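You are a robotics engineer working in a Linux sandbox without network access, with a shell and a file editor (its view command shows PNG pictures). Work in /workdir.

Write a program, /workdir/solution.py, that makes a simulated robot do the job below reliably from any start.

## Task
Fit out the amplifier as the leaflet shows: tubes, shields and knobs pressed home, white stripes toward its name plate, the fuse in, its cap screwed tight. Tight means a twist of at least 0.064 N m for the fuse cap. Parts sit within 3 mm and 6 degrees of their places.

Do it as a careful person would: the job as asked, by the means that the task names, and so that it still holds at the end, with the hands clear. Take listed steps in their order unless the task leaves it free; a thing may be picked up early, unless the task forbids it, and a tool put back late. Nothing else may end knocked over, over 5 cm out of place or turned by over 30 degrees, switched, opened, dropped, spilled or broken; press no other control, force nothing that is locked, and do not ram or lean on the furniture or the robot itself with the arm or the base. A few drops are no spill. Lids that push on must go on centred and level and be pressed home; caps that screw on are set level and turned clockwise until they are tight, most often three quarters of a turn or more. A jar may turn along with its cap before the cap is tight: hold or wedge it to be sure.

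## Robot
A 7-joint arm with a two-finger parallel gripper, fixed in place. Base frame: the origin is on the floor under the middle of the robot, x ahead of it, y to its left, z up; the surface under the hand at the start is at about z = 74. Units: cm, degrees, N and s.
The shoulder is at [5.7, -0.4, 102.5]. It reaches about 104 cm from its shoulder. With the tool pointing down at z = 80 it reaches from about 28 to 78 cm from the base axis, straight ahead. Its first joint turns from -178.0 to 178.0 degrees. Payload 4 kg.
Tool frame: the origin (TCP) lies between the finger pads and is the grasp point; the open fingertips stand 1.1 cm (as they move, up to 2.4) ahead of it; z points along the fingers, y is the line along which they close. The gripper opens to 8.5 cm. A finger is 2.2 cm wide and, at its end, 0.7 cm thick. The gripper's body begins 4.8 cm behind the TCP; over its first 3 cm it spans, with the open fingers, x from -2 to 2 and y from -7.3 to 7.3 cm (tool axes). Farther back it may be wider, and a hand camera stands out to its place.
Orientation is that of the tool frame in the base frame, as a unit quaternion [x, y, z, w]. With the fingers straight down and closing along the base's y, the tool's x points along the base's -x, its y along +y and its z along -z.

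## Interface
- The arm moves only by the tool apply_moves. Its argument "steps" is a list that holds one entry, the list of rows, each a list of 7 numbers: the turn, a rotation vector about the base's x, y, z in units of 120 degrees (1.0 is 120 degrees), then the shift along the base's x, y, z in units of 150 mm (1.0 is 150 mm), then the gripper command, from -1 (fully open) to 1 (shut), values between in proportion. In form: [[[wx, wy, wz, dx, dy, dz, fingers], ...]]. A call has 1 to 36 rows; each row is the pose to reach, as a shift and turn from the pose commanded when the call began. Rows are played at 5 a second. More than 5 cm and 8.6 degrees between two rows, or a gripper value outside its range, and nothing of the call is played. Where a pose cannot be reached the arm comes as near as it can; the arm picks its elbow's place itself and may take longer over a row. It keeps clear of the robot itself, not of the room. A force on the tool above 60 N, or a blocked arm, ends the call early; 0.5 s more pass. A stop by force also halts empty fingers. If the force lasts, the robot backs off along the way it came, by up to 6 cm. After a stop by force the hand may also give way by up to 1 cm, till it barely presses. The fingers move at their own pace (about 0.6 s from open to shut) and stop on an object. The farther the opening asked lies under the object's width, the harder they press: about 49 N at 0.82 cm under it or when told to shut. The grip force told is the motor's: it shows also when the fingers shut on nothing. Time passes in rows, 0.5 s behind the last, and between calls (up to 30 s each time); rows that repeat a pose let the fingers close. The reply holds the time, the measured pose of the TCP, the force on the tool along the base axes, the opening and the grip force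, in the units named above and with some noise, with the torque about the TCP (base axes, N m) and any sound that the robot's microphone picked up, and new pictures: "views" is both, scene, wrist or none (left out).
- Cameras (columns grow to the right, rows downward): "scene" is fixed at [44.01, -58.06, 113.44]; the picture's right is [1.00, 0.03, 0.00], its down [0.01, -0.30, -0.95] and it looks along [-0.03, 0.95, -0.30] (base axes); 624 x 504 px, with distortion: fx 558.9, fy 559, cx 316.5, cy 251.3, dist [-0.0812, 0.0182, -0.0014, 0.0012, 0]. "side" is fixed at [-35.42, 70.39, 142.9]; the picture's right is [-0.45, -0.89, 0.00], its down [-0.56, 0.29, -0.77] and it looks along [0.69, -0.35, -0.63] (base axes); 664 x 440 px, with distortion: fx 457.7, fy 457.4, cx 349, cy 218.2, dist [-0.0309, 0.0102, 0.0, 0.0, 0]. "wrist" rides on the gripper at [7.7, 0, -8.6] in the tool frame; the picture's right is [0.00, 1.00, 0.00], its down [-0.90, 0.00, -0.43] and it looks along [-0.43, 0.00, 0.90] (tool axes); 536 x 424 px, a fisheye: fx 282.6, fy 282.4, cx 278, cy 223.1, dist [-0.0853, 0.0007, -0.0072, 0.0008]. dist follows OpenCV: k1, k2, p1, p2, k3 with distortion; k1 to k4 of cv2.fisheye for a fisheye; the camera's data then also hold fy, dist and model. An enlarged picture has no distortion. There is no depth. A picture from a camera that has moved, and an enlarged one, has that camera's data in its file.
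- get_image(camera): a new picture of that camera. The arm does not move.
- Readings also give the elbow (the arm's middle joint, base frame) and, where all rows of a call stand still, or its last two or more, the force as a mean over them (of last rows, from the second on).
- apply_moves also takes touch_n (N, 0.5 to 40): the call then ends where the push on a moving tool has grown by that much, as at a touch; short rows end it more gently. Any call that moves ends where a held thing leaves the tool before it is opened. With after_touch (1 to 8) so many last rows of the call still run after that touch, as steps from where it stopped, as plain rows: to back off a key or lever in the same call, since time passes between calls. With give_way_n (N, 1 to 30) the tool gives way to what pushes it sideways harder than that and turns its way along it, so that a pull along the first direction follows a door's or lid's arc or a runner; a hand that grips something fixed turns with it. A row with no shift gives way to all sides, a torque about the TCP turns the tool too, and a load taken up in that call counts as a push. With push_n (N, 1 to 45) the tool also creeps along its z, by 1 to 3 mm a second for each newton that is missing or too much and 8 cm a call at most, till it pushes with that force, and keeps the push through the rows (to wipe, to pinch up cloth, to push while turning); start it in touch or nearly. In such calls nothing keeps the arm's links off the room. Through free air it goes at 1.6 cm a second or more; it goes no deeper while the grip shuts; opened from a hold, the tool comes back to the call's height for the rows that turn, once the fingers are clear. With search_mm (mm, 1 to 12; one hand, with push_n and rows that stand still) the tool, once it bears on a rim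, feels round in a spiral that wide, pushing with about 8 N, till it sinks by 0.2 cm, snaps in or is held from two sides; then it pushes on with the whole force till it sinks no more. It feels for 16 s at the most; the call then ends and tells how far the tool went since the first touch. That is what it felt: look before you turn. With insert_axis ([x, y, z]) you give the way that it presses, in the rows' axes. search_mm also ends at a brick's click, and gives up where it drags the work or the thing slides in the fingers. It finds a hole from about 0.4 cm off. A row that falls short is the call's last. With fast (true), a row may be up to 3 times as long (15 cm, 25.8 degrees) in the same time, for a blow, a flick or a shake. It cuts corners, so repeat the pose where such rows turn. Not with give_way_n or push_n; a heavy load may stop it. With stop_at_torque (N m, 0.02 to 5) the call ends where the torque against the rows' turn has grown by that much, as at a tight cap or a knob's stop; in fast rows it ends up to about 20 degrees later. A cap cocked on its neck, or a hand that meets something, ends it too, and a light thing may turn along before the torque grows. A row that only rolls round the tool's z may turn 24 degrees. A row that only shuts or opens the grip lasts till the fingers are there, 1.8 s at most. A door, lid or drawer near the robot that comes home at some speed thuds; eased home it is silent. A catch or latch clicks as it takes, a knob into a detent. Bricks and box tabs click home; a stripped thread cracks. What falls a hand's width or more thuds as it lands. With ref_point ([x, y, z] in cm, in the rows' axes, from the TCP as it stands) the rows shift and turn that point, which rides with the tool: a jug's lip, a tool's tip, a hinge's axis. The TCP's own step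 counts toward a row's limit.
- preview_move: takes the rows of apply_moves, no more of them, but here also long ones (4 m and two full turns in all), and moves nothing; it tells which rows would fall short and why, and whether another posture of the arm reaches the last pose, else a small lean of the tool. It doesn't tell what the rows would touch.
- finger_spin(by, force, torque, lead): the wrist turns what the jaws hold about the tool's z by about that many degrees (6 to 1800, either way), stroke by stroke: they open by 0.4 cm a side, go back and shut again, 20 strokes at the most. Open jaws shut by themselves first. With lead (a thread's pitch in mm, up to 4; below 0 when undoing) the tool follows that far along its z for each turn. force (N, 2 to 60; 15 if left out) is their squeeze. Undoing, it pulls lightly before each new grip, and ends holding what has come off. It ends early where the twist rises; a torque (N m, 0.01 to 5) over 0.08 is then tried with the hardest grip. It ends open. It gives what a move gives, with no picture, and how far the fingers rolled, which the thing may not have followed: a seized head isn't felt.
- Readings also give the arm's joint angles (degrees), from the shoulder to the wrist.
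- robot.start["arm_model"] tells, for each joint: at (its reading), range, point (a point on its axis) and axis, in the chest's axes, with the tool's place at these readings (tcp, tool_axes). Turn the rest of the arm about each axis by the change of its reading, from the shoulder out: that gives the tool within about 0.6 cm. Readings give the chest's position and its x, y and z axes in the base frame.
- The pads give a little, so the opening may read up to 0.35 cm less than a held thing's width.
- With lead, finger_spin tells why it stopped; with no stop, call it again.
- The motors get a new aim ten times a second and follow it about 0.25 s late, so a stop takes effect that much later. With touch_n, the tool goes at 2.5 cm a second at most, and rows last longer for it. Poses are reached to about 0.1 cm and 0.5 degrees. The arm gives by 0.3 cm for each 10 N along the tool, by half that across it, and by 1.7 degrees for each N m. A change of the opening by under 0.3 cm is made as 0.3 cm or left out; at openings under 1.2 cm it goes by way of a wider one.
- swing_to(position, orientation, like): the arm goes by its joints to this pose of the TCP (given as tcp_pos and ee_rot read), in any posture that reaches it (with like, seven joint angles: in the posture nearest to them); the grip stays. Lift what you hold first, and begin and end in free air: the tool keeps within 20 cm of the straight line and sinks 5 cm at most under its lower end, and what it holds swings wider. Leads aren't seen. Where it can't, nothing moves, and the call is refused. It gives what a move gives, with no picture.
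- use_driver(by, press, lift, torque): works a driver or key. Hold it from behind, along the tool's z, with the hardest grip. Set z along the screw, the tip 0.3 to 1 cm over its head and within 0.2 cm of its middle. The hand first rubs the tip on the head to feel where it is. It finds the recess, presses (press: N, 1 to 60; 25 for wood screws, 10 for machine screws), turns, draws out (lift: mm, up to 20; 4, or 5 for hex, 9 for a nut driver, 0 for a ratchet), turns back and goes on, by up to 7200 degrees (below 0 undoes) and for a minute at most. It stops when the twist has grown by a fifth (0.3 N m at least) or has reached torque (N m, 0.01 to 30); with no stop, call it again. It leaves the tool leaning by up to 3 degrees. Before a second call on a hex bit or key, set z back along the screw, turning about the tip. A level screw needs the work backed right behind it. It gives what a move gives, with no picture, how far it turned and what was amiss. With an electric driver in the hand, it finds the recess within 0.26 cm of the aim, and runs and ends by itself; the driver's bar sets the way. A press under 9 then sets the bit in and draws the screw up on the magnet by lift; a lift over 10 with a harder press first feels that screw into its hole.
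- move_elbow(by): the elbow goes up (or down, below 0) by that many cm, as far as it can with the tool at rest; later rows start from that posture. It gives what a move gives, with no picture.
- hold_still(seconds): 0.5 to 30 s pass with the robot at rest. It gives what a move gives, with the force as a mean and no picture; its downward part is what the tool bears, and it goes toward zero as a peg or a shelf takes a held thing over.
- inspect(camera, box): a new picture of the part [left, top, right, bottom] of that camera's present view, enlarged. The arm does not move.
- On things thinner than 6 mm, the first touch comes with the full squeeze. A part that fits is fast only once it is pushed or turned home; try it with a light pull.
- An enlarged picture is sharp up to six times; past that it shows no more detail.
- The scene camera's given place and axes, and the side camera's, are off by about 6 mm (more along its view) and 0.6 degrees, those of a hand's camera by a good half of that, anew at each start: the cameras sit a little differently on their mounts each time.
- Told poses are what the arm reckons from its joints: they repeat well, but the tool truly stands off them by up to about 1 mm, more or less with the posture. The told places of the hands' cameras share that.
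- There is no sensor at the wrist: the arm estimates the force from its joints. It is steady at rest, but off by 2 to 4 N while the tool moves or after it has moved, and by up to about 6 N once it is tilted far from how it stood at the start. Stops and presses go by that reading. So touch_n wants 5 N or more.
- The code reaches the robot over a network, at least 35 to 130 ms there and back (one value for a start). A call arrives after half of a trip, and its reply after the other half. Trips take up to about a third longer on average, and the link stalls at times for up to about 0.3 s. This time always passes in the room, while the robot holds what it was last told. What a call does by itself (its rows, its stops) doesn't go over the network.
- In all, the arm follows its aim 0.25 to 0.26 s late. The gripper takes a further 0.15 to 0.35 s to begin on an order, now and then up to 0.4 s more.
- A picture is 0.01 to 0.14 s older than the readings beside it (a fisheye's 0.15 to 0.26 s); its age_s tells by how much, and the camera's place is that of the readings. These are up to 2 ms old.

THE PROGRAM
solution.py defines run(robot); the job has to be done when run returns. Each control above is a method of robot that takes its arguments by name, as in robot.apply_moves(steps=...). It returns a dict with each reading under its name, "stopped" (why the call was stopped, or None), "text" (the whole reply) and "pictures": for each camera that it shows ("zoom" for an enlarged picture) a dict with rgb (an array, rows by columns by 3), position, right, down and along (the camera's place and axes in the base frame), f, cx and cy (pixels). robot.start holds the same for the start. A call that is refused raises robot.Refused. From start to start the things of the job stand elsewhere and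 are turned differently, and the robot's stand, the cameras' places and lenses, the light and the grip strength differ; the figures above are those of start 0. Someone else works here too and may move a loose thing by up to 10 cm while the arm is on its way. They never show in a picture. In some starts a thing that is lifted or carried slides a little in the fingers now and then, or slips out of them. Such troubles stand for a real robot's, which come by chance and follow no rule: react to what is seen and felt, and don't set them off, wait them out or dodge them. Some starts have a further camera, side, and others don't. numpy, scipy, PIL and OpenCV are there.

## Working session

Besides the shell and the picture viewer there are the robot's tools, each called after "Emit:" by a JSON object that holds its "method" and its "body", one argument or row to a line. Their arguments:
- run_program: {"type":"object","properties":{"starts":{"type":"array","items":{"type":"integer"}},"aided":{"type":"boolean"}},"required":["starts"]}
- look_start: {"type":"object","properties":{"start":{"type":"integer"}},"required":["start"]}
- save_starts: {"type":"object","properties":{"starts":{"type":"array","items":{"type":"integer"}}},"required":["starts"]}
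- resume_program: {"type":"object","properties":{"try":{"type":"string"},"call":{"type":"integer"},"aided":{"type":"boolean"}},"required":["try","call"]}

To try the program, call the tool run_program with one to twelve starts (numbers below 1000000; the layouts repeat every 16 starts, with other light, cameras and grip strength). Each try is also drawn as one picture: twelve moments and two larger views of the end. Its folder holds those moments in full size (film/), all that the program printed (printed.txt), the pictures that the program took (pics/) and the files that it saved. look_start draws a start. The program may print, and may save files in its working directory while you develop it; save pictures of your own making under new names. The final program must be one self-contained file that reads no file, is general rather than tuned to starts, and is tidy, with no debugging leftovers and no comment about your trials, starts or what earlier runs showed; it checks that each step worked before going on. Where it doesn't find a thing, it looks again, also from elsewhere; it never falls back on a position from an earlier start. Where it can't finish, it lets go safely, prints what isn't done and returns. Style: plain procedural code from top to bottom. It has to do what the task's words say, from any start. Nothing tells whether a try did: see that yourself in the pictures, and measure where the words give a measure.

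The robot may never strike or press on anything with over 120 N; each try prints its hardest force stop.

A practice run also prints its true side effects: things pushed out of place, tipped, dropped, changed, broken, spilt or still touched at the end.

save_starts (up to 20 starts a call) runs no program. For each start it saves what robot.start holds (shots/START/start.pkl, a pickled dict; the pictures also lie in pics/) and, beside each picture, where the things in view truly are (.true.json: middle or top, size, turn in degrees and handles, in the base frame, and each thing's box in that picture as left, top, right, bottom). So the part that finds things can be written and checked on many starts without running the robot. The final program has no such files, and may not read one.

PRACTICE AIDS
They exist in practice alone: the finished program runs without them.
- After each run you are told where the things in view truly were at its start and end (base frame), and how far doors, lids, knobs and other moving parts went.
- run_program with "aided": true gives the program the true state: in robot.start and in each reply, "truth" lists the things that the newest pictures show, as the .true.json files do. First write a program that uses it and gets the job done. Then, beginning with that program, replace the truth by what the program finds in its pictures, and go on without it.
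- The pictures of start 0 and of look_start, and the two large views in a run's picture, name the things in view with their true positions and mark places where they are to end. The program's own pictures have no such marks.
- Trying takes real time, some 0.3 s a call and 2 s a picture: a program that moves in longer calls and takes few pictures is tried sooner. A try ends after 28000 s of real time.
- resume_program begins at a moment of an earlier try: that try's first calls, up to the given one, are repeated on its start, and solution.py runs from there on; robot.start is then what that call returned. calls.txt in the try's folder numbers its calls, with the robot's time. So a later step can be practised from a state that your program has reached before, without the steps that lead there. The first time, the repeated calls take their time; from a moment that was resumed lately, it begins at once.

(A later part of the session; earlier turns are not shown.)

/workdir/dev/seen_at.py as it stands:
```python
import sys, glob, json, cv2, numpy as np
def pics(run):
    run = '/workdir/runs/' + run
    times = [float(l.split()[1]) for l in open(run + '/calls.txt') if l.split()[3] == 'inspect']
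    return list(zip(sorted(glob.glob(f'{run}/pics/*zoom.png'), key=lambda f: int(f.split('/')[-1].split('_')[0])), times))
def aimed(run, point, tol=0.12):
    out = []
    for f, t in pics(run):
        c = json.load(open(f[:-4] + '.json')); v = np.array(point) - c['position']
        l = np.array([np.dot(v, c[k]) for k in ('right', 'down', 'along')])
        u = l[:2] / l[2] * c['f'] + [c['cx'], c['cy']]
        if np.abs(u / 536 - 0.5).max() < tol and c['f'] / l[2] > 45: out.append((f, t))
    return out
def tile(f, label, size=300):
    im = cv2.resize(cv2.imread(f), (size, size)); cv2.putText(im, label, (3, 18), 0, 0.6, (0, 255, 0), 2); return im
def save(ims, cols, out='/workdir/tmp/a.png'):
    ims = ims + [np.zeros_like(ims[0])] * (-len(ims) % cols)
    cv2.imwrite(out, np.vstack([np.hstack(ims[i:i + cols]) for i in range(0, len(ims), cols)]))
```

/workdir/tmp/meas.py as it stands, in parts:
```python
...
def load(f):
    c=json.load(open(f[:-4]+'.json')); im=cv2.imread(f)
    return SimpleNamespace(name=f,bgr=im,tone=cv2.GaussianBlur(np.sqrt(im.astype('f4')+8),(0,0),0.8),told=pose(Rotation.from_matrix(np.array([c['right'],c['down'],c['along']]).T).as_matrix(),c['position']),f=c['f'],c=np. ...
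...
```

```bash
cd /workdir && sed -n 1885,2070p solution.py && cat > tmp/v2.py <<'EOF'
exec(open('/workdir/dev/seen_at.py').read())
caps = {324: (17.7, 48.1), 325: (46.5, 21.5), 326: (36.5, 11.5), 327: (37.5, -28.3), 328: (17.7, 48.1), 329: (41.5, 11.5),
        330: (28.3, 44.6), 331: (41.5, 16.5), 332: (41.5, 21.5), 333: (28.3, 44.6), 334: (24.8, 48.1), 335: (17.7, 48.1)}
for s, xy in caps.items():
    run = f'053_start{s}'
    spins = [float(l.split()[1]) for l in open(f'/workdir/runs/{run}/calls.txt') if l.split()[3] == 'finger_spin']
    print(s, spins)
    for f, t in [p for p in pics(run) if p[1] < spins[0]][-12:]:
        c = json.load(open(f[:-4] + '.json'))
        p = np.array(c['position']); a = np.array(c['along'])
        ray = a + np.array(c['right']) * (268 - c['cx']) / c['f'] + np.array(c['down']) * (268 - c['cy']) / c['f']
        k = (81.8 - p[2]) / ray[2]
        print('   ', f.split('/')[-1], t, np.round(p + k * ray, 1), round(c['f'] / k))
EOF
python3 tmp/v2.py
```

```text
# ---------------------------------------------------------------- fitting a part

def press_home(job, move):
    """Presses the held part home till it snaps in, and lets go; what slides in the grip is pressed from above."""
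    part = job.held
    for force in (14, 22, 30, 37):
        if "snap" not in job.heard and height_over(job, move.goal) > -0.35:
            push(job, force, 6)
    push(job, 2, 5)
    let_go(job, move.opening)
    part.pose = move.goal
    if "snap" not in job.heard:
        upright = turn(np.cross(job.aim[:3, 2], -EZ), np.degrees(1.0)) @ job.aim
        tool = pose(upright[:3, :3], place(part.pose, (part.shape.length + fingertip_reach(0) + 0.7) * EZ))
        glide(job, shift(EZ) @ tool)
        set_fingers(job, 0)
        glide(job, shift(-1.3 * EZ) @ tool, step=0.15, touch_n=6)
        push(job, 45, 9)
        push(job, 2, 5)
        glide(job, shift(EZ) @ tool, step=1.0)
    if "snap" not in job.heard:
        raise Trouble(f"the {part.kind} did not snap home")


def screw_tight(job, move):
    """Screws the held cap down till it stays tight, and lets go."""
    cap, job.held = job.held, None
    cap.pose, tight, turns = move.goal, 0, 0
    for _ in range(6):
        if tight < 2:
            note(job, job.robot.finger_spin(by=1200, force=15, torque=CAP_TORQUE, lead=CAP_PITCH))
            tight = tight + 1 if "torque" in (job.reading["stopped"] or "") else 0
            turns += job.reading["fingers rolled"] / 360
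    job.opening = job.reading["finger_gap"]
    glide(job, over(cap, job.aim, job.opening), step=1.0)
    if tight < 2 or turns * CAP_PITCH / 10 < CAP_TRAVEL / 2:
        raise Trouble("the fuse cap did not screw down tight")


def check_place(job, part, home):
    """Looks at the part in its place: is it there, straight, with its stripe to the name plate?"""
    part.pose, screens = home, obstacles(job, [part] + [other for other in job.parts if distance(other.pose, home) < 1])
    part.unchecked = True
    set_fingers(job, FULL_OPENING)
    shot = look_at_part(job, part, stripe_side(part))
    part.unchecked = False
    frame, match = fit_part(job, [shot], SHAPES[part.kind], home, screens, [0.3, 0.2, 0.1, 0.06],
                            (0.1, 0.1, 0.1, 1, 1, 1))
    part.pose = pose(home[:3, :3], frame[:3, 3])
    if part.shape.stripe:
        find_stripe(job, [shot], part, screens)
        part.pose = stood_straight(job, shot, part.shape, part.pose)
    if match < FAINT_MATCH or np.any(np.abs(frame - home)[:3, 3] > (0.5, 0.5, 0.3)) or tilt(frame) > 5:
        raise Trouble(f"the {part.kind} does not sit in its place")
    if part.shape.stripe and (not part.shape.stripe_seen or angle(part.pose[:3, 0], home[:3, 0]) > 4):
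        raise Trouble(f"the {part.kind}'s stripe does not face the name plate")
    part.pose, part.fitted = home, True


def install(job, move, spot, home):
    """Fits the held part in its place."""
    part = job.held
    tops = [other.pose[2, 3] + other.shape.length for other in job.parts
            if other.fitted and distance(other.pose, home) < 2]
    job.heard = ""
    start = shift(CAP_TRAVEL * EZ * (part.kind == "fuse cap")) @ move.goal
    depth = max([spot[2]] + tops) - start[2, 3]
    if not (bring_down(job, start, depth) or bring_down(job, start, depth)):
        glide(job, holding_at(job, start, depth + 2), step=0.5)
        raise Trouble(f"the {part.kind} did not go in")
    if part.kind == "fuse":
        let_go(job, move.opening)
    elif part.kind == "fuse cap":
        screw_tight(job, move)
    else:
        press_home(job, move)
    check_place(job, part, home)


def make_room(job, part):
    """Moves the nearest loose part out of this one's way."""
    others = [other for other in job.parts if other is not part and not other.fitted]
    gaps = [np.linalg.norm(middle(other.shape, other.pose) - middle(part.shape, part.pose)) for other in others]
    if not any(gaps[index] < 14 and relocate(job, others[index]) for index in np.argsort(gaps)):
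        raise Trouble(f"there is no way to take the {part.kind}")


def teeters(job, part):
    """Whether a light part lies where a slight roll would take it over an edge."""
    if part.shape.holes or abs(tilt(part.pose) - 90) > 5:
        return False
    spots = middle(part.shape, part.pose) + np.outer([-0.6, 0.6], np.cross(part.pose[:3, 2], EZ))
    return np.any(surface_height(job, spots) < spots[:, 2] - part.shape.radius - 0.6)


def secure_edges(job):
    """Takes parts that teeter on the board's edges to safety, since any touch of the board may set them rolling.

    Those nearest to the table's front edge go first.
    """
    for _ in range(3):
        parts = [part for part in job.parts if teeters(job, part)]
        if parts:
            with attempt(job):
                tidy_up(job)
                relocate(job, min(parts, key=lambda part: place(inverse(job.amp), middle(part.shape, part.pose))[1]))


def advance(job, part, spot, home):
    """Brings the part one move nearer to its place, or into it."""
    if part.unchecked:
        return check_place(job, part, home)
    if job.troubled or tilt(part.pose) > 8 or part.shape.stripe:
        locate(job, part)
    move = plan_move(job, part, home)
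    if move is None:
        return make_room(job, part)
    take(job, part, move)
    if distance(move.goal, home) < 0.1:
        install(job, move, spot, home)
    else:
        put_down(job, move.goal, move.opening)


def fit_out(job, kind, spot):
    """Does one step of the leaflet, with new tries where something goes wrong."""
    home = job.amp @ shift([spot[0], spot[1], SHAPES[kind].seat])
    for _ in range(16):
        with attempt(job):
            tidy_up(job)
            if not loose_parts(job, kind):
                search(job)
            parts = loose_parts(job, kind)
            if not parts:
                break
            part = min(parts, key=lambda part: (distance(part.pose, home) > 2, part.tries // 6, tilt(part.pose) > 8,
                                                distance(part.pose, job.aim)))
            part.tries += 1
            advance(job, part, spot, home)
            if part.fitted:
                return
    raise Trouble(f"no {kind} could be found and fitted")


# ---------------------------------------------------------------- the job

def start_job(robot):
    start = robot.start
    job = SimpleNamespace(robot=robot, arm={name: np.array(value, float) for name, value in start["arm_model"].items()},
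                          chest=pose(np.array(start["chest axes"]).T, start["chest position"]), opening=FULL_OPENING,
                          camera_error=np.eye(4), heard="", amp=None, parts=[], held=None, in_hand=None, lost_near=None,
                          troubled=False, bystanders=[], refused=[], losses=[], offsets=[], slant=np.zeros(3),
                          unexplored=[box(np.eye(4), (-200, 200), (-200, 200), (0, 100.5))])
    job.shoulder = place(job.chest, job.arm["point"][1])
    note(job, start)
    job.lens = read_picture(job, start["pictures"]["wrist"])
    return job


def withdraw(job):
    """Sets down what the hand may still hold, and takes it clear of everything."""
    for tries in range(5):
        with suppress(Trouble, job.robot.Refused):
            if job.held and tries > 2:
                set_straight_down(job)
            recover(job)
            return climb(job)


def run(robot):
    job = start_job(robot)
    steps = list(STEPS)
    try:
        find_amplifier(job)
        take_stock(job)
        if missing_kinds(job):
            search(job)
        secure_edges(job)
        while steps:
            kind, (_, spot) = steps[0]
            fit_out(job, kind, spot)
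            del steps[0]
        print("The amplifier is fitted out.")
    except (Trouble, robot.Refused) as trouble:
        print(f"Stopped: {trouble}. Not fitted: {', '.join(kind for kind, _ in steps)}.")
    withdraw(job)
324 [1201.0, 1236.8, 1248.2]
    632_zoom.png 1013.5 [45.2 17.1 81.8] 139
    639_zoom.png 1020.9 [46.3 16.  81.8] 95
    644_zoom.png 1029.6 [19.9 45.9 81.8] 59
    654_zoom.png 1046.3 [17.2 48.6 81.8] 63
    659_zoom.png 1054.6 [53.3 19.8 81.8] 104
    662_zoom.png 1059.2 [54.  25.9 81.8] 98
    667_zoom.png 1071.3 [53.8 15.7 81.8] 244
    674_zoom.png 1079.0 [53.6 15.7 81.8] 216
    681_zoom.png 1094.8 [50.5 21.7 81.8] 111
    691_zoom.png 1117.0 [50.8 21.2 81.8] 148
    698_zoom.png 1124.6 [50.4 21.6 81.8] 118
    703_zoom.png 1133.1 [13.4 45.7 81.8] 52
325 [1238.7, 1263.0, 1274.7]
    611_zoom.png 1042.5 [ 41.6 -23.8  81.8] 137
    618_zoom.png 1050.5 [ 42.8 -23.1  81.8] 95
    623_zoom.png 1064.6 [46.9 18.8 81.8] 58
    632_zoom.png 1081.4 [46.2 22.7 81.8] 62
    637_zoom.png 1088.2 [ 42.1 -20.6  81.8] 95
    641_zoom.png 1095.0 [ 37.2 -24.3  81.8] 98
    648_zoom.png 1106.7 [ 47.5 -16.9  81.8] 390
    655_zoom.png 1114.5 [ 49.  -15.9  81.8] 916
    660_zoom.png 1126.1 [ 54.4 -18.3  81.8] 105
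    669_zoom.png 1148.6 [ 53.4 -19.8  81.8] 147
    676_zoom.png 1156.5 [ 53.7 -19.3  81.8] 117
    682_zoom.png 1168.6 [45.9 17.5 81.8] 52
326 [1274.3, 1296.7, 1308.0]
    637_zoom.png 1069.2 [ 44.8 -22.4  81.8] 97
    644_zoom.png 1085.3 [ 47.4 -25.4  81.8] 188
    651_zoom.png 1092.9 [ 47.1 -25.1  81.8] 155
    656_zoom.png 1101.8 [ 50.4 -23.3  81.8] 143
    666_zoom.png 1118.0 [ 46.7 -28.7  81.8] 98
    669_zoom.png 1122.6 [ 49.7 -24.6  81.8] 102
    675_zoom.png 1133.9 [ 41.2 -33.5  81.8] 329
    682_zoom.png 1141.5 [ 40.2 -34.5  81.8] 450
    687_zoom.png 1157.0 [ 48.  -28.   81.8] 114
    696_zoom.png 1178.4 [ 47.8 -29.3  81.8] 154
    703_zoom.png 1186.2 [ 47.8 -28.9  81.8] 125
    709_zoom.png 1202.4 [38.1  7.5 81.8] 55
327 [1246.6, 1272.6, 1284.3]
    653_zoom.png 1055.6 [ -1.8 -46.8  81.8] 110
    659_zoom.png 1074.4 [ -0.1 -46.4  81.8] 154
    666_zoom.png 1082.2 [ -0.1 -46.5  81.8] 135
    671_zoom.png 1096.3 [  4.8 -59.5  81.8] 249
    681_zoom.png 1111.5 [ 11.7 -51.7  81.8] 99
    684_zoom.png 1114.2 [  9.2 -55.   81.8] 97
    689_zoom.png 1123.6 [ 13.7 -46.2  81.8] 252
    696_zoom.png 1131.4 [ 13.9 -45.9  81.8] 244
    701_zoom.png 1141.2 [  9.  -53.7  81.8] 112
    710_zoom.png 1163.2 [  7.4 -54.2  81.8] 154
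    718_zoom.png 1170.8 [  7.8 -54.2  81.8] 129
    723_zoom.png 1178.0 [ 36.9 -24.8  81.8] 57
328 [1501.5, 1527.0, 1538.4]
    794_zoom.png 1308.0 [44.8 17.2 81.8] 144
    801_zoom.png 1315.8 [45.7 16.3 81.8] 101
    806_zoom.png 1325.5 [19.  46.4 81.8] 62
    814_zoom.png 1340.0 [17.4 49.  81.8] 63
    818_zoom.png 1344.5 [37.2 11.3 81.8] 112
    822_zoom.png 1350.0 [41.9  6.1 81.8] 109
    828_zoom.png 1363.1 [33.4 15.4 81.8] 403
    835_zoom.png 1371.0 [32.7 16.2 81.8] 592
    840_zoom.png 1382.3 [54.3 -0.2 81.8] 129
    849_zoom.png 1404.5 [55.  -1.5 81.8] 181
    856_zoom.png 1412.6 [54.9 -1.4 81.8] 152
    862_zoom.png 1428.3 [21.1 47.8 81.8] 56
329 [1465.5, 1488.7, 1500.3]
    771_zoom.png 1265.1 [ 33.3 -31.7  81.8] 109
    777_zoom.png 1277.8 [ 27.7 -32.5  81.8] 155
    785_zoom.png 1285.5 [ 27.7 -32.6  81.8] 137
    792_zoom.png 1301.8 [ 26.9 -48.2  81.8] 639
    801_zoom.png 1315.9 [ 36.5 -39.1  81.8] 107
    805_zoom.png 1322.1 [ 31.9 -42.7  81.8] 123
    811_zoom.png 1334.6 [ 40.5 -34.3  81.8] 378
    818_zoom.png 1342.5 [ 41.1 -33.5  81.8] 488
    824_zoom.png 1352.6 [ 32.6 -42.6  81.8] 134
    833_zoom.png 1373.6 [ 32.9 -43.6  81.8] 175
    840_zoom.png 1381.2 [ 33.  -43.5  81.8] 148
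    845_zoom.png 1394.3 [41.3  6.9 81.8] 54
330 [1458.0, 1480.7, 1492.3]
    756_zoom.png 1273.3 [45.2 15.4 81.8] 96
    760_zoom.png 1282.0 [45.3 18.3 81.8] 160
    767_zoom.png 1289.4 [45.6 17.9 81.8] 129
    772_zoom.png 1299.6 [54.  13.8 81.8] 123
    780_zoom.png 1309.5 [52.6 11.5 81.8] 96
    783_zoom.png 1313.3 [51.8 16.1 81.8] 111
    788_zoom.png 1324.0 [52.5  6.  81.8] 245
    796_zoom.png 1331.6 [52.5  5.8 81.8] 222
    803_zoom.png 1346.7 [51.4 10.7 81.8] 114
    812_zoom.png 1368.2 [52.2 10.  81.8] 151
    819_zoom.png 1375.7 [51.8 10.4 81.8] 123
    824_zoom.png 1387.5 [30.9 41.4 81.8] 54
331 [1469.5, 1492.3, 1503.9]
    754_zoom.png 1255.8 [ 47.5 -30.9  81.8] 109
    760_zoom.png 1284.3 [ 48.5 -33.3  81.8] 151
    767_zoom.png 1292.0 [ 48.5 -33.2  81.8] 131
    773_zoom.png 1304.5 [ 73.7 -19.9  81.8] -84
    782_zoom.png 1319.6 [ 45.7 -26.2  81.8] 98
    785_zoom.png 1324.2 [ 50.6 -25.5  81.8] 111
    790_zoom.png 1334.1 [ 55.2 -24.1  81.8] 238
    797_zoom.png 1341.8 [ 55.4 -24.   81.8] 216
    802_zoom.png 1354.1 [ 45.5 -27.1  81.8] 114
    812_zoom.png 1376.2 [ 44.6 -27.   81.8] 150
    819_zoom.png 1383.9 [ 44.8 -26.4  81.8] 118
    824_zoom.png 1398.0 [43.8 11.9 81.8] 52
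332 [1348.9, 1371.5, 1383.3]
    666_zoom.png 1141.1 [ 35.3 -27.2  81.8] 98
    672_zoom.png 1155.7 [ 35.9 -27.7  81.8] 162
    679_zoom.png 1163.7 [ 35.7 -27.3  81.8] 132
    684_zoom.png 1172.6 [ 41.8 -31.5  81.8] 148
    695_zoom.png 1186.9 [ 37.6 -34.4  81.8] 107
    698_zoom.png 1190.1 [ 40.6 -31.8  81.8] 122
    703_zoom.png 1205.4 [ 31.5 -38.8  81.8] 387
    710_zoom.png 1213.6 [ 30.6 -39.3  81.8] 540
    717_zoom.png 1229.3 [ 39.2 -35.6  81.8] 133
    727_zoom.png 1252.3 [ 38.8 -36.7  81.8] 182
    734_zoom.png 1260.6 [ 39.  -36.5  81.8] 153
    739_zoom.png 1276.7 [44.3 18.5 81.8] 56
333 [1383.3, 1406.1, 1417.5]
    725_zoom.png 1199.3 [55.9 13.6 81.8] 147
    733_zoom.png 1206.7 [56.9 12.7 81.8] 102
    738_zoom.png 1213.8 [30.6 43.  81.8] 63
    746_zoom.png 1228.3 [28.1 45.1 81.8] 65
    751_zoom.png 1236.0 [65.8 -4.  81.8] 107
    754_zoom.png 1239.5 [68.9 -0.3 81.8] 111
    759_zoom.png 1250.8 [72.8  2.7 81.8] 289
    766_zoom.png 1258.5 [73.   2.9 81.8] 278
    772_zoom.png 1270.2 [56.4  4.7 81.8] 121
    781_zoom.png 1292.2 [56.   4.  81.8] 155
    788_zoom.png 1299.7 [56.   4.4 81.8] 128
    793_zoom.png 1312.8 [32.4 43.  81.8] 57
334 [1390.8, 1414.0, 1425.7]
    730_zoom.png 1201.5 [48.4 22.  81.8] 101
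    736_zoom.png 1216.1 [56.  23.8 81.8] 273
    743_zoom.png 1223.7 [56.3 23.8 81.8] 251
    748_zoom.png 1229.9 [51.3 16.8 81.8] 120
    756_zoom.png 1240.4 [48.9 17.9 81.8] 96
    760_zoom.png 1245.5 [50.8 13.3 81.8] 112
    766_zoom.png 1263.9 [49.1 16.  81.8] 142
    773_zoom.png 1271.8 [49.  16.1 81.8] 118
    778_zoom.png 1283.6 [ 115.3 -106.9   81.8] -8
    787_zoom.png 1298.8 [52.8 19.4 81.8] 151
    794_zoom.png 1306.5 [52.8 19.9 81.8] 123
    800_zoom.png 1320.6 [27.9 45.4 81.8] 55
335 [1387.4, 1412.8, 1424.6]
    729_zoom.png 1181.2 [52.9  5.5 81.8] 124
    735_zoom.png 1198.0 [50.1  6.  81.8] 146
    742_zoom.png 1205.8 [50.   6.1 81.8] 126
    748_zoom.png 1217.3 [52.8 18.2 81.8] 586
    757_zoom.png 1232.0 [54.   4.9 81.8] 102
    761_zoom.png 1237.6 [53.1 10.9 81.8] 119
    767_zoom.png 1250.0 [52.5 -2.  81.8] 377
    774_zoom.png 1257.8 [52.4 -2.9 81.8] 505
    781_zoom.png 1273.1 [53.9  7.7 81.8] 121
    791_zoom.png 1295.8 [53.5  6.  81.8] 171
    798_zoom.png 1303.6 [53.5  6.2 81.8] 140
    803_zoom.png 1316.0 [20.7 45.4 81.8] 52
```

```bash
cd /workdir && cat > tmp/v2.py <<'EOF'
exec(open('/workdir/dev/seen_at.py').read())
caps = {324: (17.7, 48.1), 325: (46.5, 21.5), 326: (36.5, 11.5), 327: (37.5, -28.3), 328: (17.7, 48.1), 329: (41.5, 11.5),
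        330: (28.3, 44.6), 331: (41.5, 16.5), 332: (41.5, 21.5), 333: (28.3, 44.6), 334: (24.8, 48.1), 335: (17.7, 48.1)}
ims = []
for s, xy in caps.items():
    run = f'053_start{s}'
    spins = [float(l.split()[1]) for l in open(f'/workdir/runs/{run}/calls.txt') if l.split()[3] == 'finger_spin']
    seen = [p for p in aimed(run, [*xy, 81.8], 0.45) if p[1] < spins[0]]
    print(s, spins[0], [(f.split('/')[-1], t) for f, t in seen][-4:])
    f, t = [p for p in seen if p[1] < spins[0] - 110][-1]
    ims.append(tile(f, f'{s} t={t}'))
save(ims, 4)
EOF
python3 tmp/v2.py; sed -n 178,268p solution.py
```

```text
324 1201.0 [('644_zoom.png', 1029.6), ('654_zoom.png', 1046.3), ('703_zoom.png', 1133.1)]
325 1238.7 [('623_zoom.png', 1064.6), ('632_zoom.png', 1081.4), ('682_zoom.png', 1168.6)]
326 1274.3 [('622_zoom.png', 1047.2), ('630_zoom.png', 1061.1), ('709_zoom.png', 1202.4)]
327 1246.6 [('638_zoom.png', 1033.2), ('646_zoom.png', 1047.3), ('723_zoom.png', 1178.0)]
328 1501.5 [('806_zoom.png', 1325.5), ('814_zoom.png', 1340.0), ('862_zoom.png', 1428.3)]
329 1465.5 [('756_zoom.png', 1241.5), ('764_zoom.png', 1256.0), ('845_zoom.png', 1394.3)]
330 1458.0 [('740_zoom.png', 1249.9), ('749_zoom.png', 1264.2), ('824_zoom.png', 1387.5)]
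331 1469.5 [('731_zoom.png', 1221.2), ('740_zoom.png', 1235.8), ('824_zoom.png', 1398.0)]
332 1348.9 [('650_zoom.png', 1114.9), ('659_zoom.png', 1129.5), ('739_zoom.png', 1276.7)]
333 1383.3 [('738_zoom.png', 1213.8), ('746_zoom.png', 1228.3), ('793_zoom.png', 1312.8)]
334 1390.8 [('711_zoom.png', 1172.6), ('721_zoom.png', 1189.1), ('800_zoom.png', 1320.6)]
335 1387.4 [('713_zoom.png', 1157.5), ('721_zoom.png', 1171.1), ('803_zoom.png', 1316.0)]
CLEAR_MATCH, SURE_MATCH, GLASS_MATCH, FAINT_MATCH, LEAST_MATCH = 0.5, 0.38, 0.33, 0.25, 0.13


def round_shape(hull, rims, sides=None, opaque=None, paint=(), stripe=None, lie=90, sure=SURE_MATCH, **more):
    """A thing that is round about its z axis, made of pieces (foot, head, radius at foot, radius at head).

    hull: the room it takes; rims: the circles (height, radius) that it shows; sides: the pieces whose sides
    show; opaque: the pieces that hide others; paint: pieces with their colour; lie: its tilt when it lies;
    sure: the match from which it counts as seen.
    """
    sides = sides or hull
    return SimpleNamespace(hull=hull, rims=np.array(rims), sides=sides, opaque=np.array(opaque or sides), paint=paint,
                           length=hull[-1][1], radius=max(max(piece[2:]) for piece in hull), stripe=stripe,
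                           stripe_seen=False, lie=lie, sure=sure, **more)


def stripe_along(corners, width):
    """A stripe on a part's -y side through these corners (radius, height): its points, directions and normals."""
    corners = np.array([[0, -radius, height] for radius, height in corners])
    points = np.vstack([np.linspace(start, end, 13)[2:-2] for start, end in zip(corners, corners[1:])])
    directions = np.repeat(unit(np.diff(corners, axis=0)), 9, axis=0)
    return SimpleNamespace(points=points, directions=directions, normals=np.cross(EX, directions), width=width)


def big_tube(length, upper_disc, shoulder, crown, colour):
    base, cone = (1.0, 2.98, 1.58, 1.58), (shoulder, crown, 1.57, 1.13)
    return round_shape(
        hull=[(0, 1.0, 0.98, 0.98), (1.0, shoulder + 0.3, 1.6, 1.6), (shoulder + 0.3, length, 1.3, 1.3)],
        rims=[(1.0, 1.58), (2.98, 1.58), (3.73, 1.355), (upper_disc, 1.355), (crown - 0.07, 1.1)],
        sides=[base, (3.5, shoulder, 1.58, 1.58), cone],
        opaque=[(0, 1.0, 0.9, 0.9), base, (3.65, 3.73, 1.35, 1.35), (3.73, upper_disc, 0.7, 0.7),
                (upper_disc - 0.08, upper_disc, 1.35, 1.35), (shoulder - 0.1, crown - 0.07, 1.45, 1.1)],
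        paint=[(base, colour)], width=3.16, grip=(1.0, shoulder), holes=BIG_HOLES, sink=1.0, seat=80.4,
        stripe=stripe_along([(1.62, 1.1), (1.62, 2.88)], 0.4), sure=GLASS_MATCH)


# A part's origin is the middle of its foot, and its stripe faces its -y. grip: between which
# heights it may be held; holes: where it can stand, sink: how deep; seat: its foot's height when it is home.
SHAPES = {
    "rectifier": big_tube(8.1, 6.8, 7.08, 7.82, "red"),
    "power tube": big_tube(9.9, 7.59, 8.42, 9.52, "black"),
    "small tube": round_shape(
        hull=[(0, 0.7, 0.65, 0.65), (0.7, 5.6, 1.05, 1.05)],
        rims=[(0.7, 1.05), (1.1, 1.05), (1.85, 0.89), (4.0, 0.89), (4.68, 0.9), (5.36, 0.72)],
        sides=[(0.7, 4.68, 1.05, 1.05), (4.68, 5.36, 0.9, 0.72)],
        opaque=[(0, 0.7, 0.6, 0.6), (0.7, 1.1, 1.05, 1.05), (1.77, 1.85, 0.89, 0.89), (1.85, 4.0, 0.5, 0.5),
                (3.92, 4.0, 0.89, 0.89), (4.68, 5.36, 0.9, 0.72)],
        width=2.1, grip=(1.4, 4.7), holes=SMALL_HOLES, sink=0.7, seat=80.4, sure=GLASS_MATCH),
    "shield": round_shape(
        hull=[(0, 6.4, 1.44, 1.44)], rims=[(0, 1.3), (0, 1.44), (1.1, 1.47), (6.4, 1.44), (6.4, 0.49)],
        paint=[((0, 6.4, 1.44, 1.44), "metal")], width=2.88, grip=(1.3, 6.4), holes=[], sink=0.0, seat=80.2),
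    "fuse": round_shape(
        hull=[(0, 3.2, 0.315, 0.315)], rims=[(height, 0.315) for height in (0, 0.62, 2.58, 3.2)],
        sides=[(0, 3.2, 0.305, 0.305), (0.62, 2.58, 0.04, 0.04)],
        opaque=[(0, 0.62, 0.31, 0.31), (2.58, 3.2, 0.31, 0.31)],
        width=0.63, grip=(0.0, 3.2), holes=FUSE_HOLES, sink=1.2, seat=80.2, sure=GLASS_MATCH),
    "fuse cap": round_shape(
        hull=[(0, 1.15, 1.15, 1.15), (1.15, 3.0, 1.19, 1.19)], rims=[(0, 0.81), (0, 1.15), (2.96, 1.14), (3.0, 0.825)],
        opaque=[(0, 2.96, 1.15, 1.15)],
        paint=[((0, 3.0, 1.15, 1.15), "black"), ((3.0, 3.01, 0.8, 0.0), "yellow"), ((-0.01, 0, 0.0, 1.1), "black")],
        width=2.36, grip=(0.2, 3.0), holes=[], sink=0.0, seat=80.8),
    "knob": round_shape(
        hull=[(0, 0.42, 1.24, 1.24), (0.42, 1.83, 1.06, 1.05)], rims=[(0, 0.33), (0, 1.24), (0.42, 1.24), (1.83, 1.03)],
        paint=[((0.42, 1.83, 1.06, 1.05), "black"), ((1.83, 1.84, 1.0, 0.1), "black"), ((-0.01, 0, 0.1, 1.2), "black")],
        width=2.12, grip=(0.5, 1.8), holes=[], sink=0.0, seat=80.5, lie=100,
        stripe=stripe_along([(1.09, 0.42), (1.09, 1.86), (0.08, 1.86)], 0.24)),
}

# Fittings have their origin at their top.
BIG_SOCKET = round_shape(hull=[(-1.2, 0, 1.653, 1.653)], rims=[(0, 1.653), (0, 1.06)])
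SMALL_SOCKET = round_shape(hull=[(-0.9, 0, 1.223, 1.223)], rims=[(0, 1.223), (0, 0.73)])
HOLDER = round_shape(hull=[(-1.8, -1.45, 1.1, 1.1), (-1.45, 0, 0.68, 0.68)],
                     rims=[(-1.8, 1.1), (-1.45, 1.1), (0, 0.68), (0, 0.46)])
SHAFT = round_shape(hull=[(-1.55, -1.35, 0.6, 0.6), (-1.35, 0, 0.3, 0.3)], rims=[(-1.35, 0.295)],
                    sides=[(-1.35, -0.25, 0.295, 0.295)])
FITTINGS = ([(BIG_SOCKET, spot) for spot in BIG_SOCKETS] + [(SMALL_SOCKET, spot) for spot in SMALL_SOCKETS]
            + [(HOLDER, FUSE_HOLDER)] + [(SHAFT, spot) for spot in SHAFTS])

# The leaflet's steps: the kind of part and the fitting that it goes to.
STEPS = ([("rectifier", FITTINGS[0])] + [("power tube", fitting) for fitting in FITTINGS[1:3]]
         + [(kind, fitting) for kind in ("small tube", "shield") for fitting in FITTINGS[3:6]]
         + [("fuse", FITTINGS[6]), ("fuse cap", FITTINGS[6])] + [("knob", fitting) for fitting in FITTINGS[7:]])
CAP_TRAVEL, CAP_PITCH, CAP_TORQUE = 0.45, 1.5, 0.15  # cm of thread, mm a turn, N m
DOWN = 0.48  # a part that stands higher than this over its seat is stuck on a rim
WORK_AREA = ((-53.5, -20.5), (54.0, 25.0))

# The hand camera's place on the tool, as its readings give it.
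CAMERA_MOUNT = pose(np.array([[0, 1, 0], [-0.9026, 0, -0.4305], [-0.4305, 0, 0.9026]]).T, (7.7, 0, -8.63))
FULL_OPENING = 8.5
```

View /workdir/tmp/a.png

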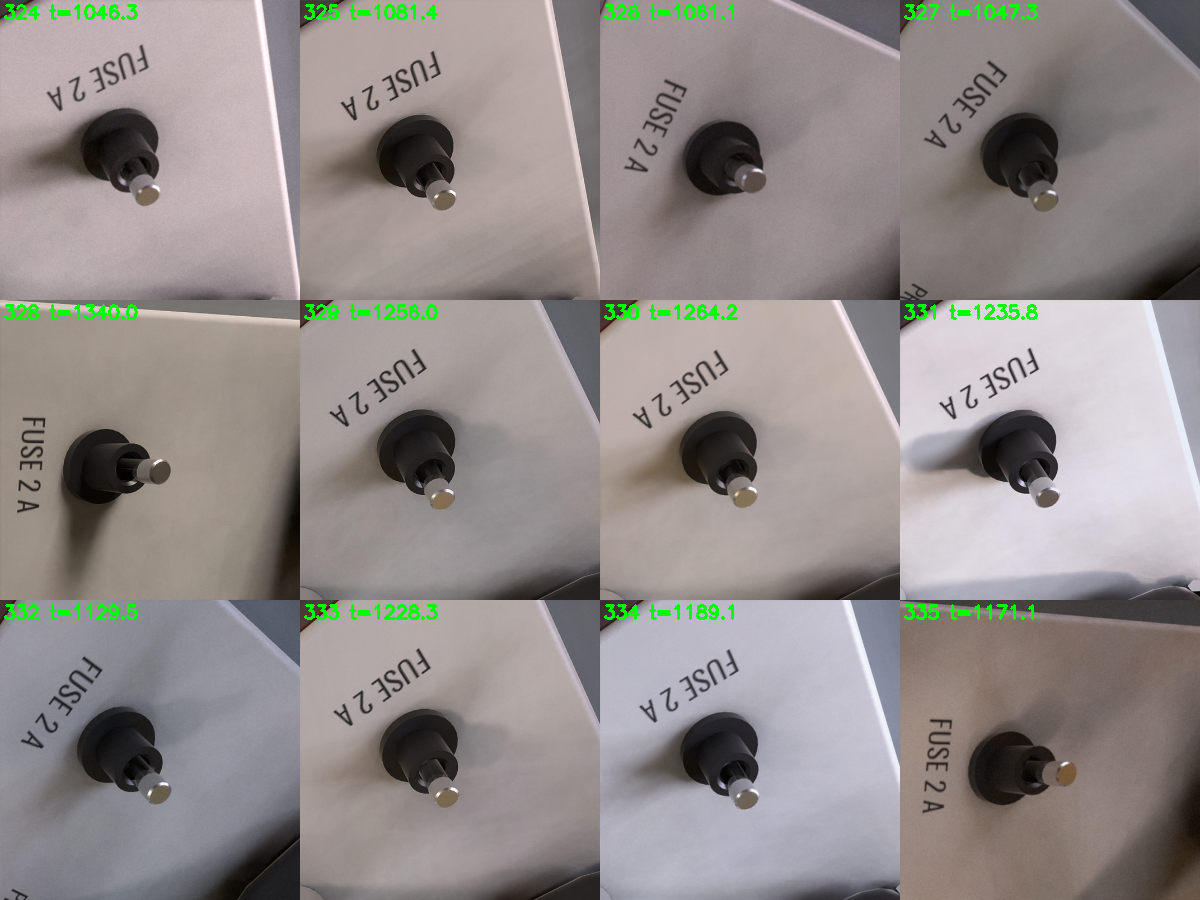

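```bash
cd /workdir && sed -i 's/spins\[0\] - 110/spins[0]/' tmp/v2.py && python3 tmp/v2.py >/dev/null && for s in $(seq 324 335); do echo "== $s"; cat runs/053_start$s/printed.txt; cmp runs/053_start$s/solution.py solution.py; done; grep -nE "open\(|pickle|truth|np\.load|imread|imwrite" solution.py; python3 -c "import ast;ast.parse(open('solution.py').read());print('parses')"
```

```text
== 324
The amplifier is fitted out.
== 325
Setback: the knob does not show under the hand.
Setback: the knob is not where it was.
The amplifier is fitted out.
== 326
The amplifier is fitted out.
== 327
Setback: the shield is not where it was.
The amplifier is fitted out.
== 328
Setback: the power tube's stripe does not face the name plate.
Setback: the shield did not get down to its place.
The amplifier is fitted out.
== 329
Setback: the power tube slipped out of the fingers.
Setback: the shield slipped out of the fingers.
The amplifier is fitted out.
== 330
The amplifier is fitted out.
== 331
Setback: the power tube is not where it was.
The amplifier is fitted out.
== 332
The amplifier is fitted out.
== 333
Setback: the knob slipped out of the fingers.
The amplifier is fitted out.
== 334
Setback: the shield is not where it was.
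The amplifier is fitted out.
== 335
The amplifier is fitted out.
parses
```

View /workdir/tmp/a.png

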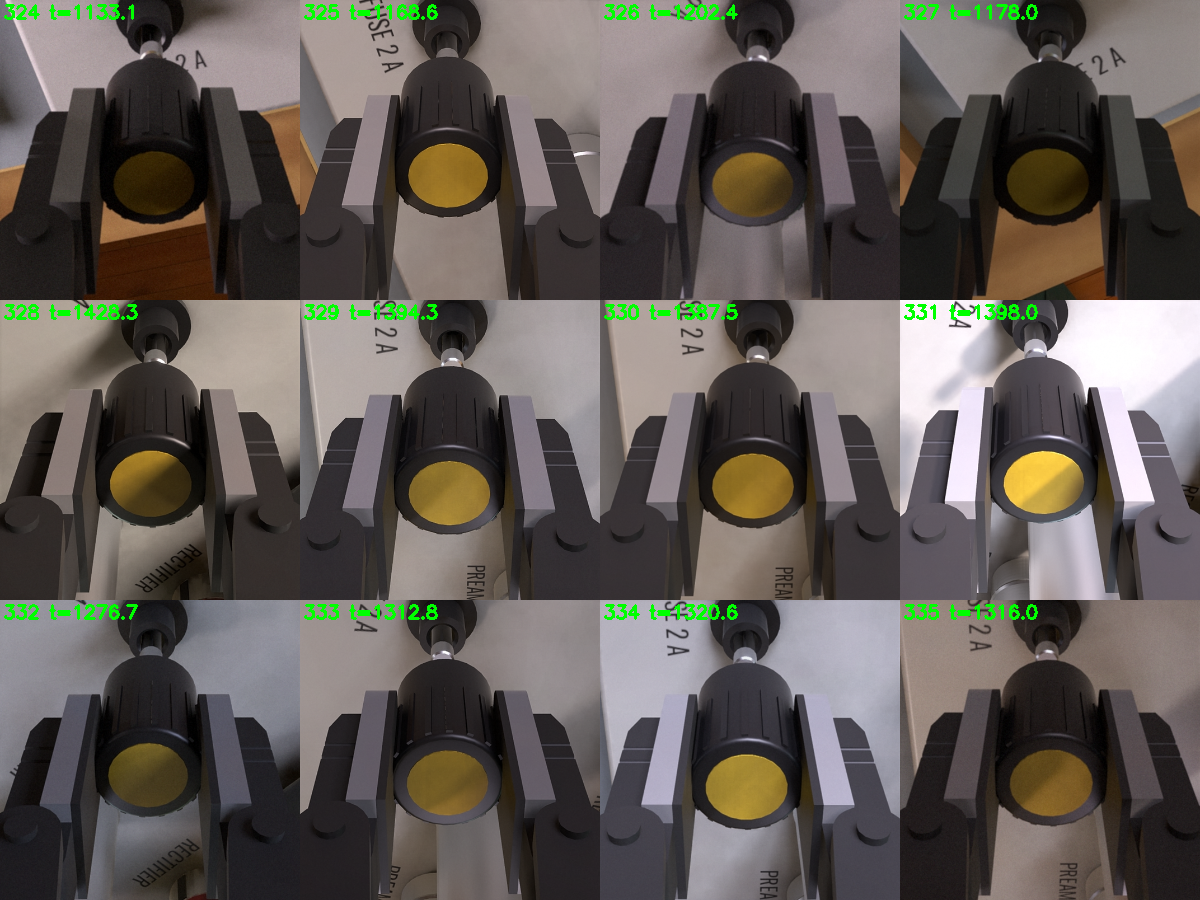

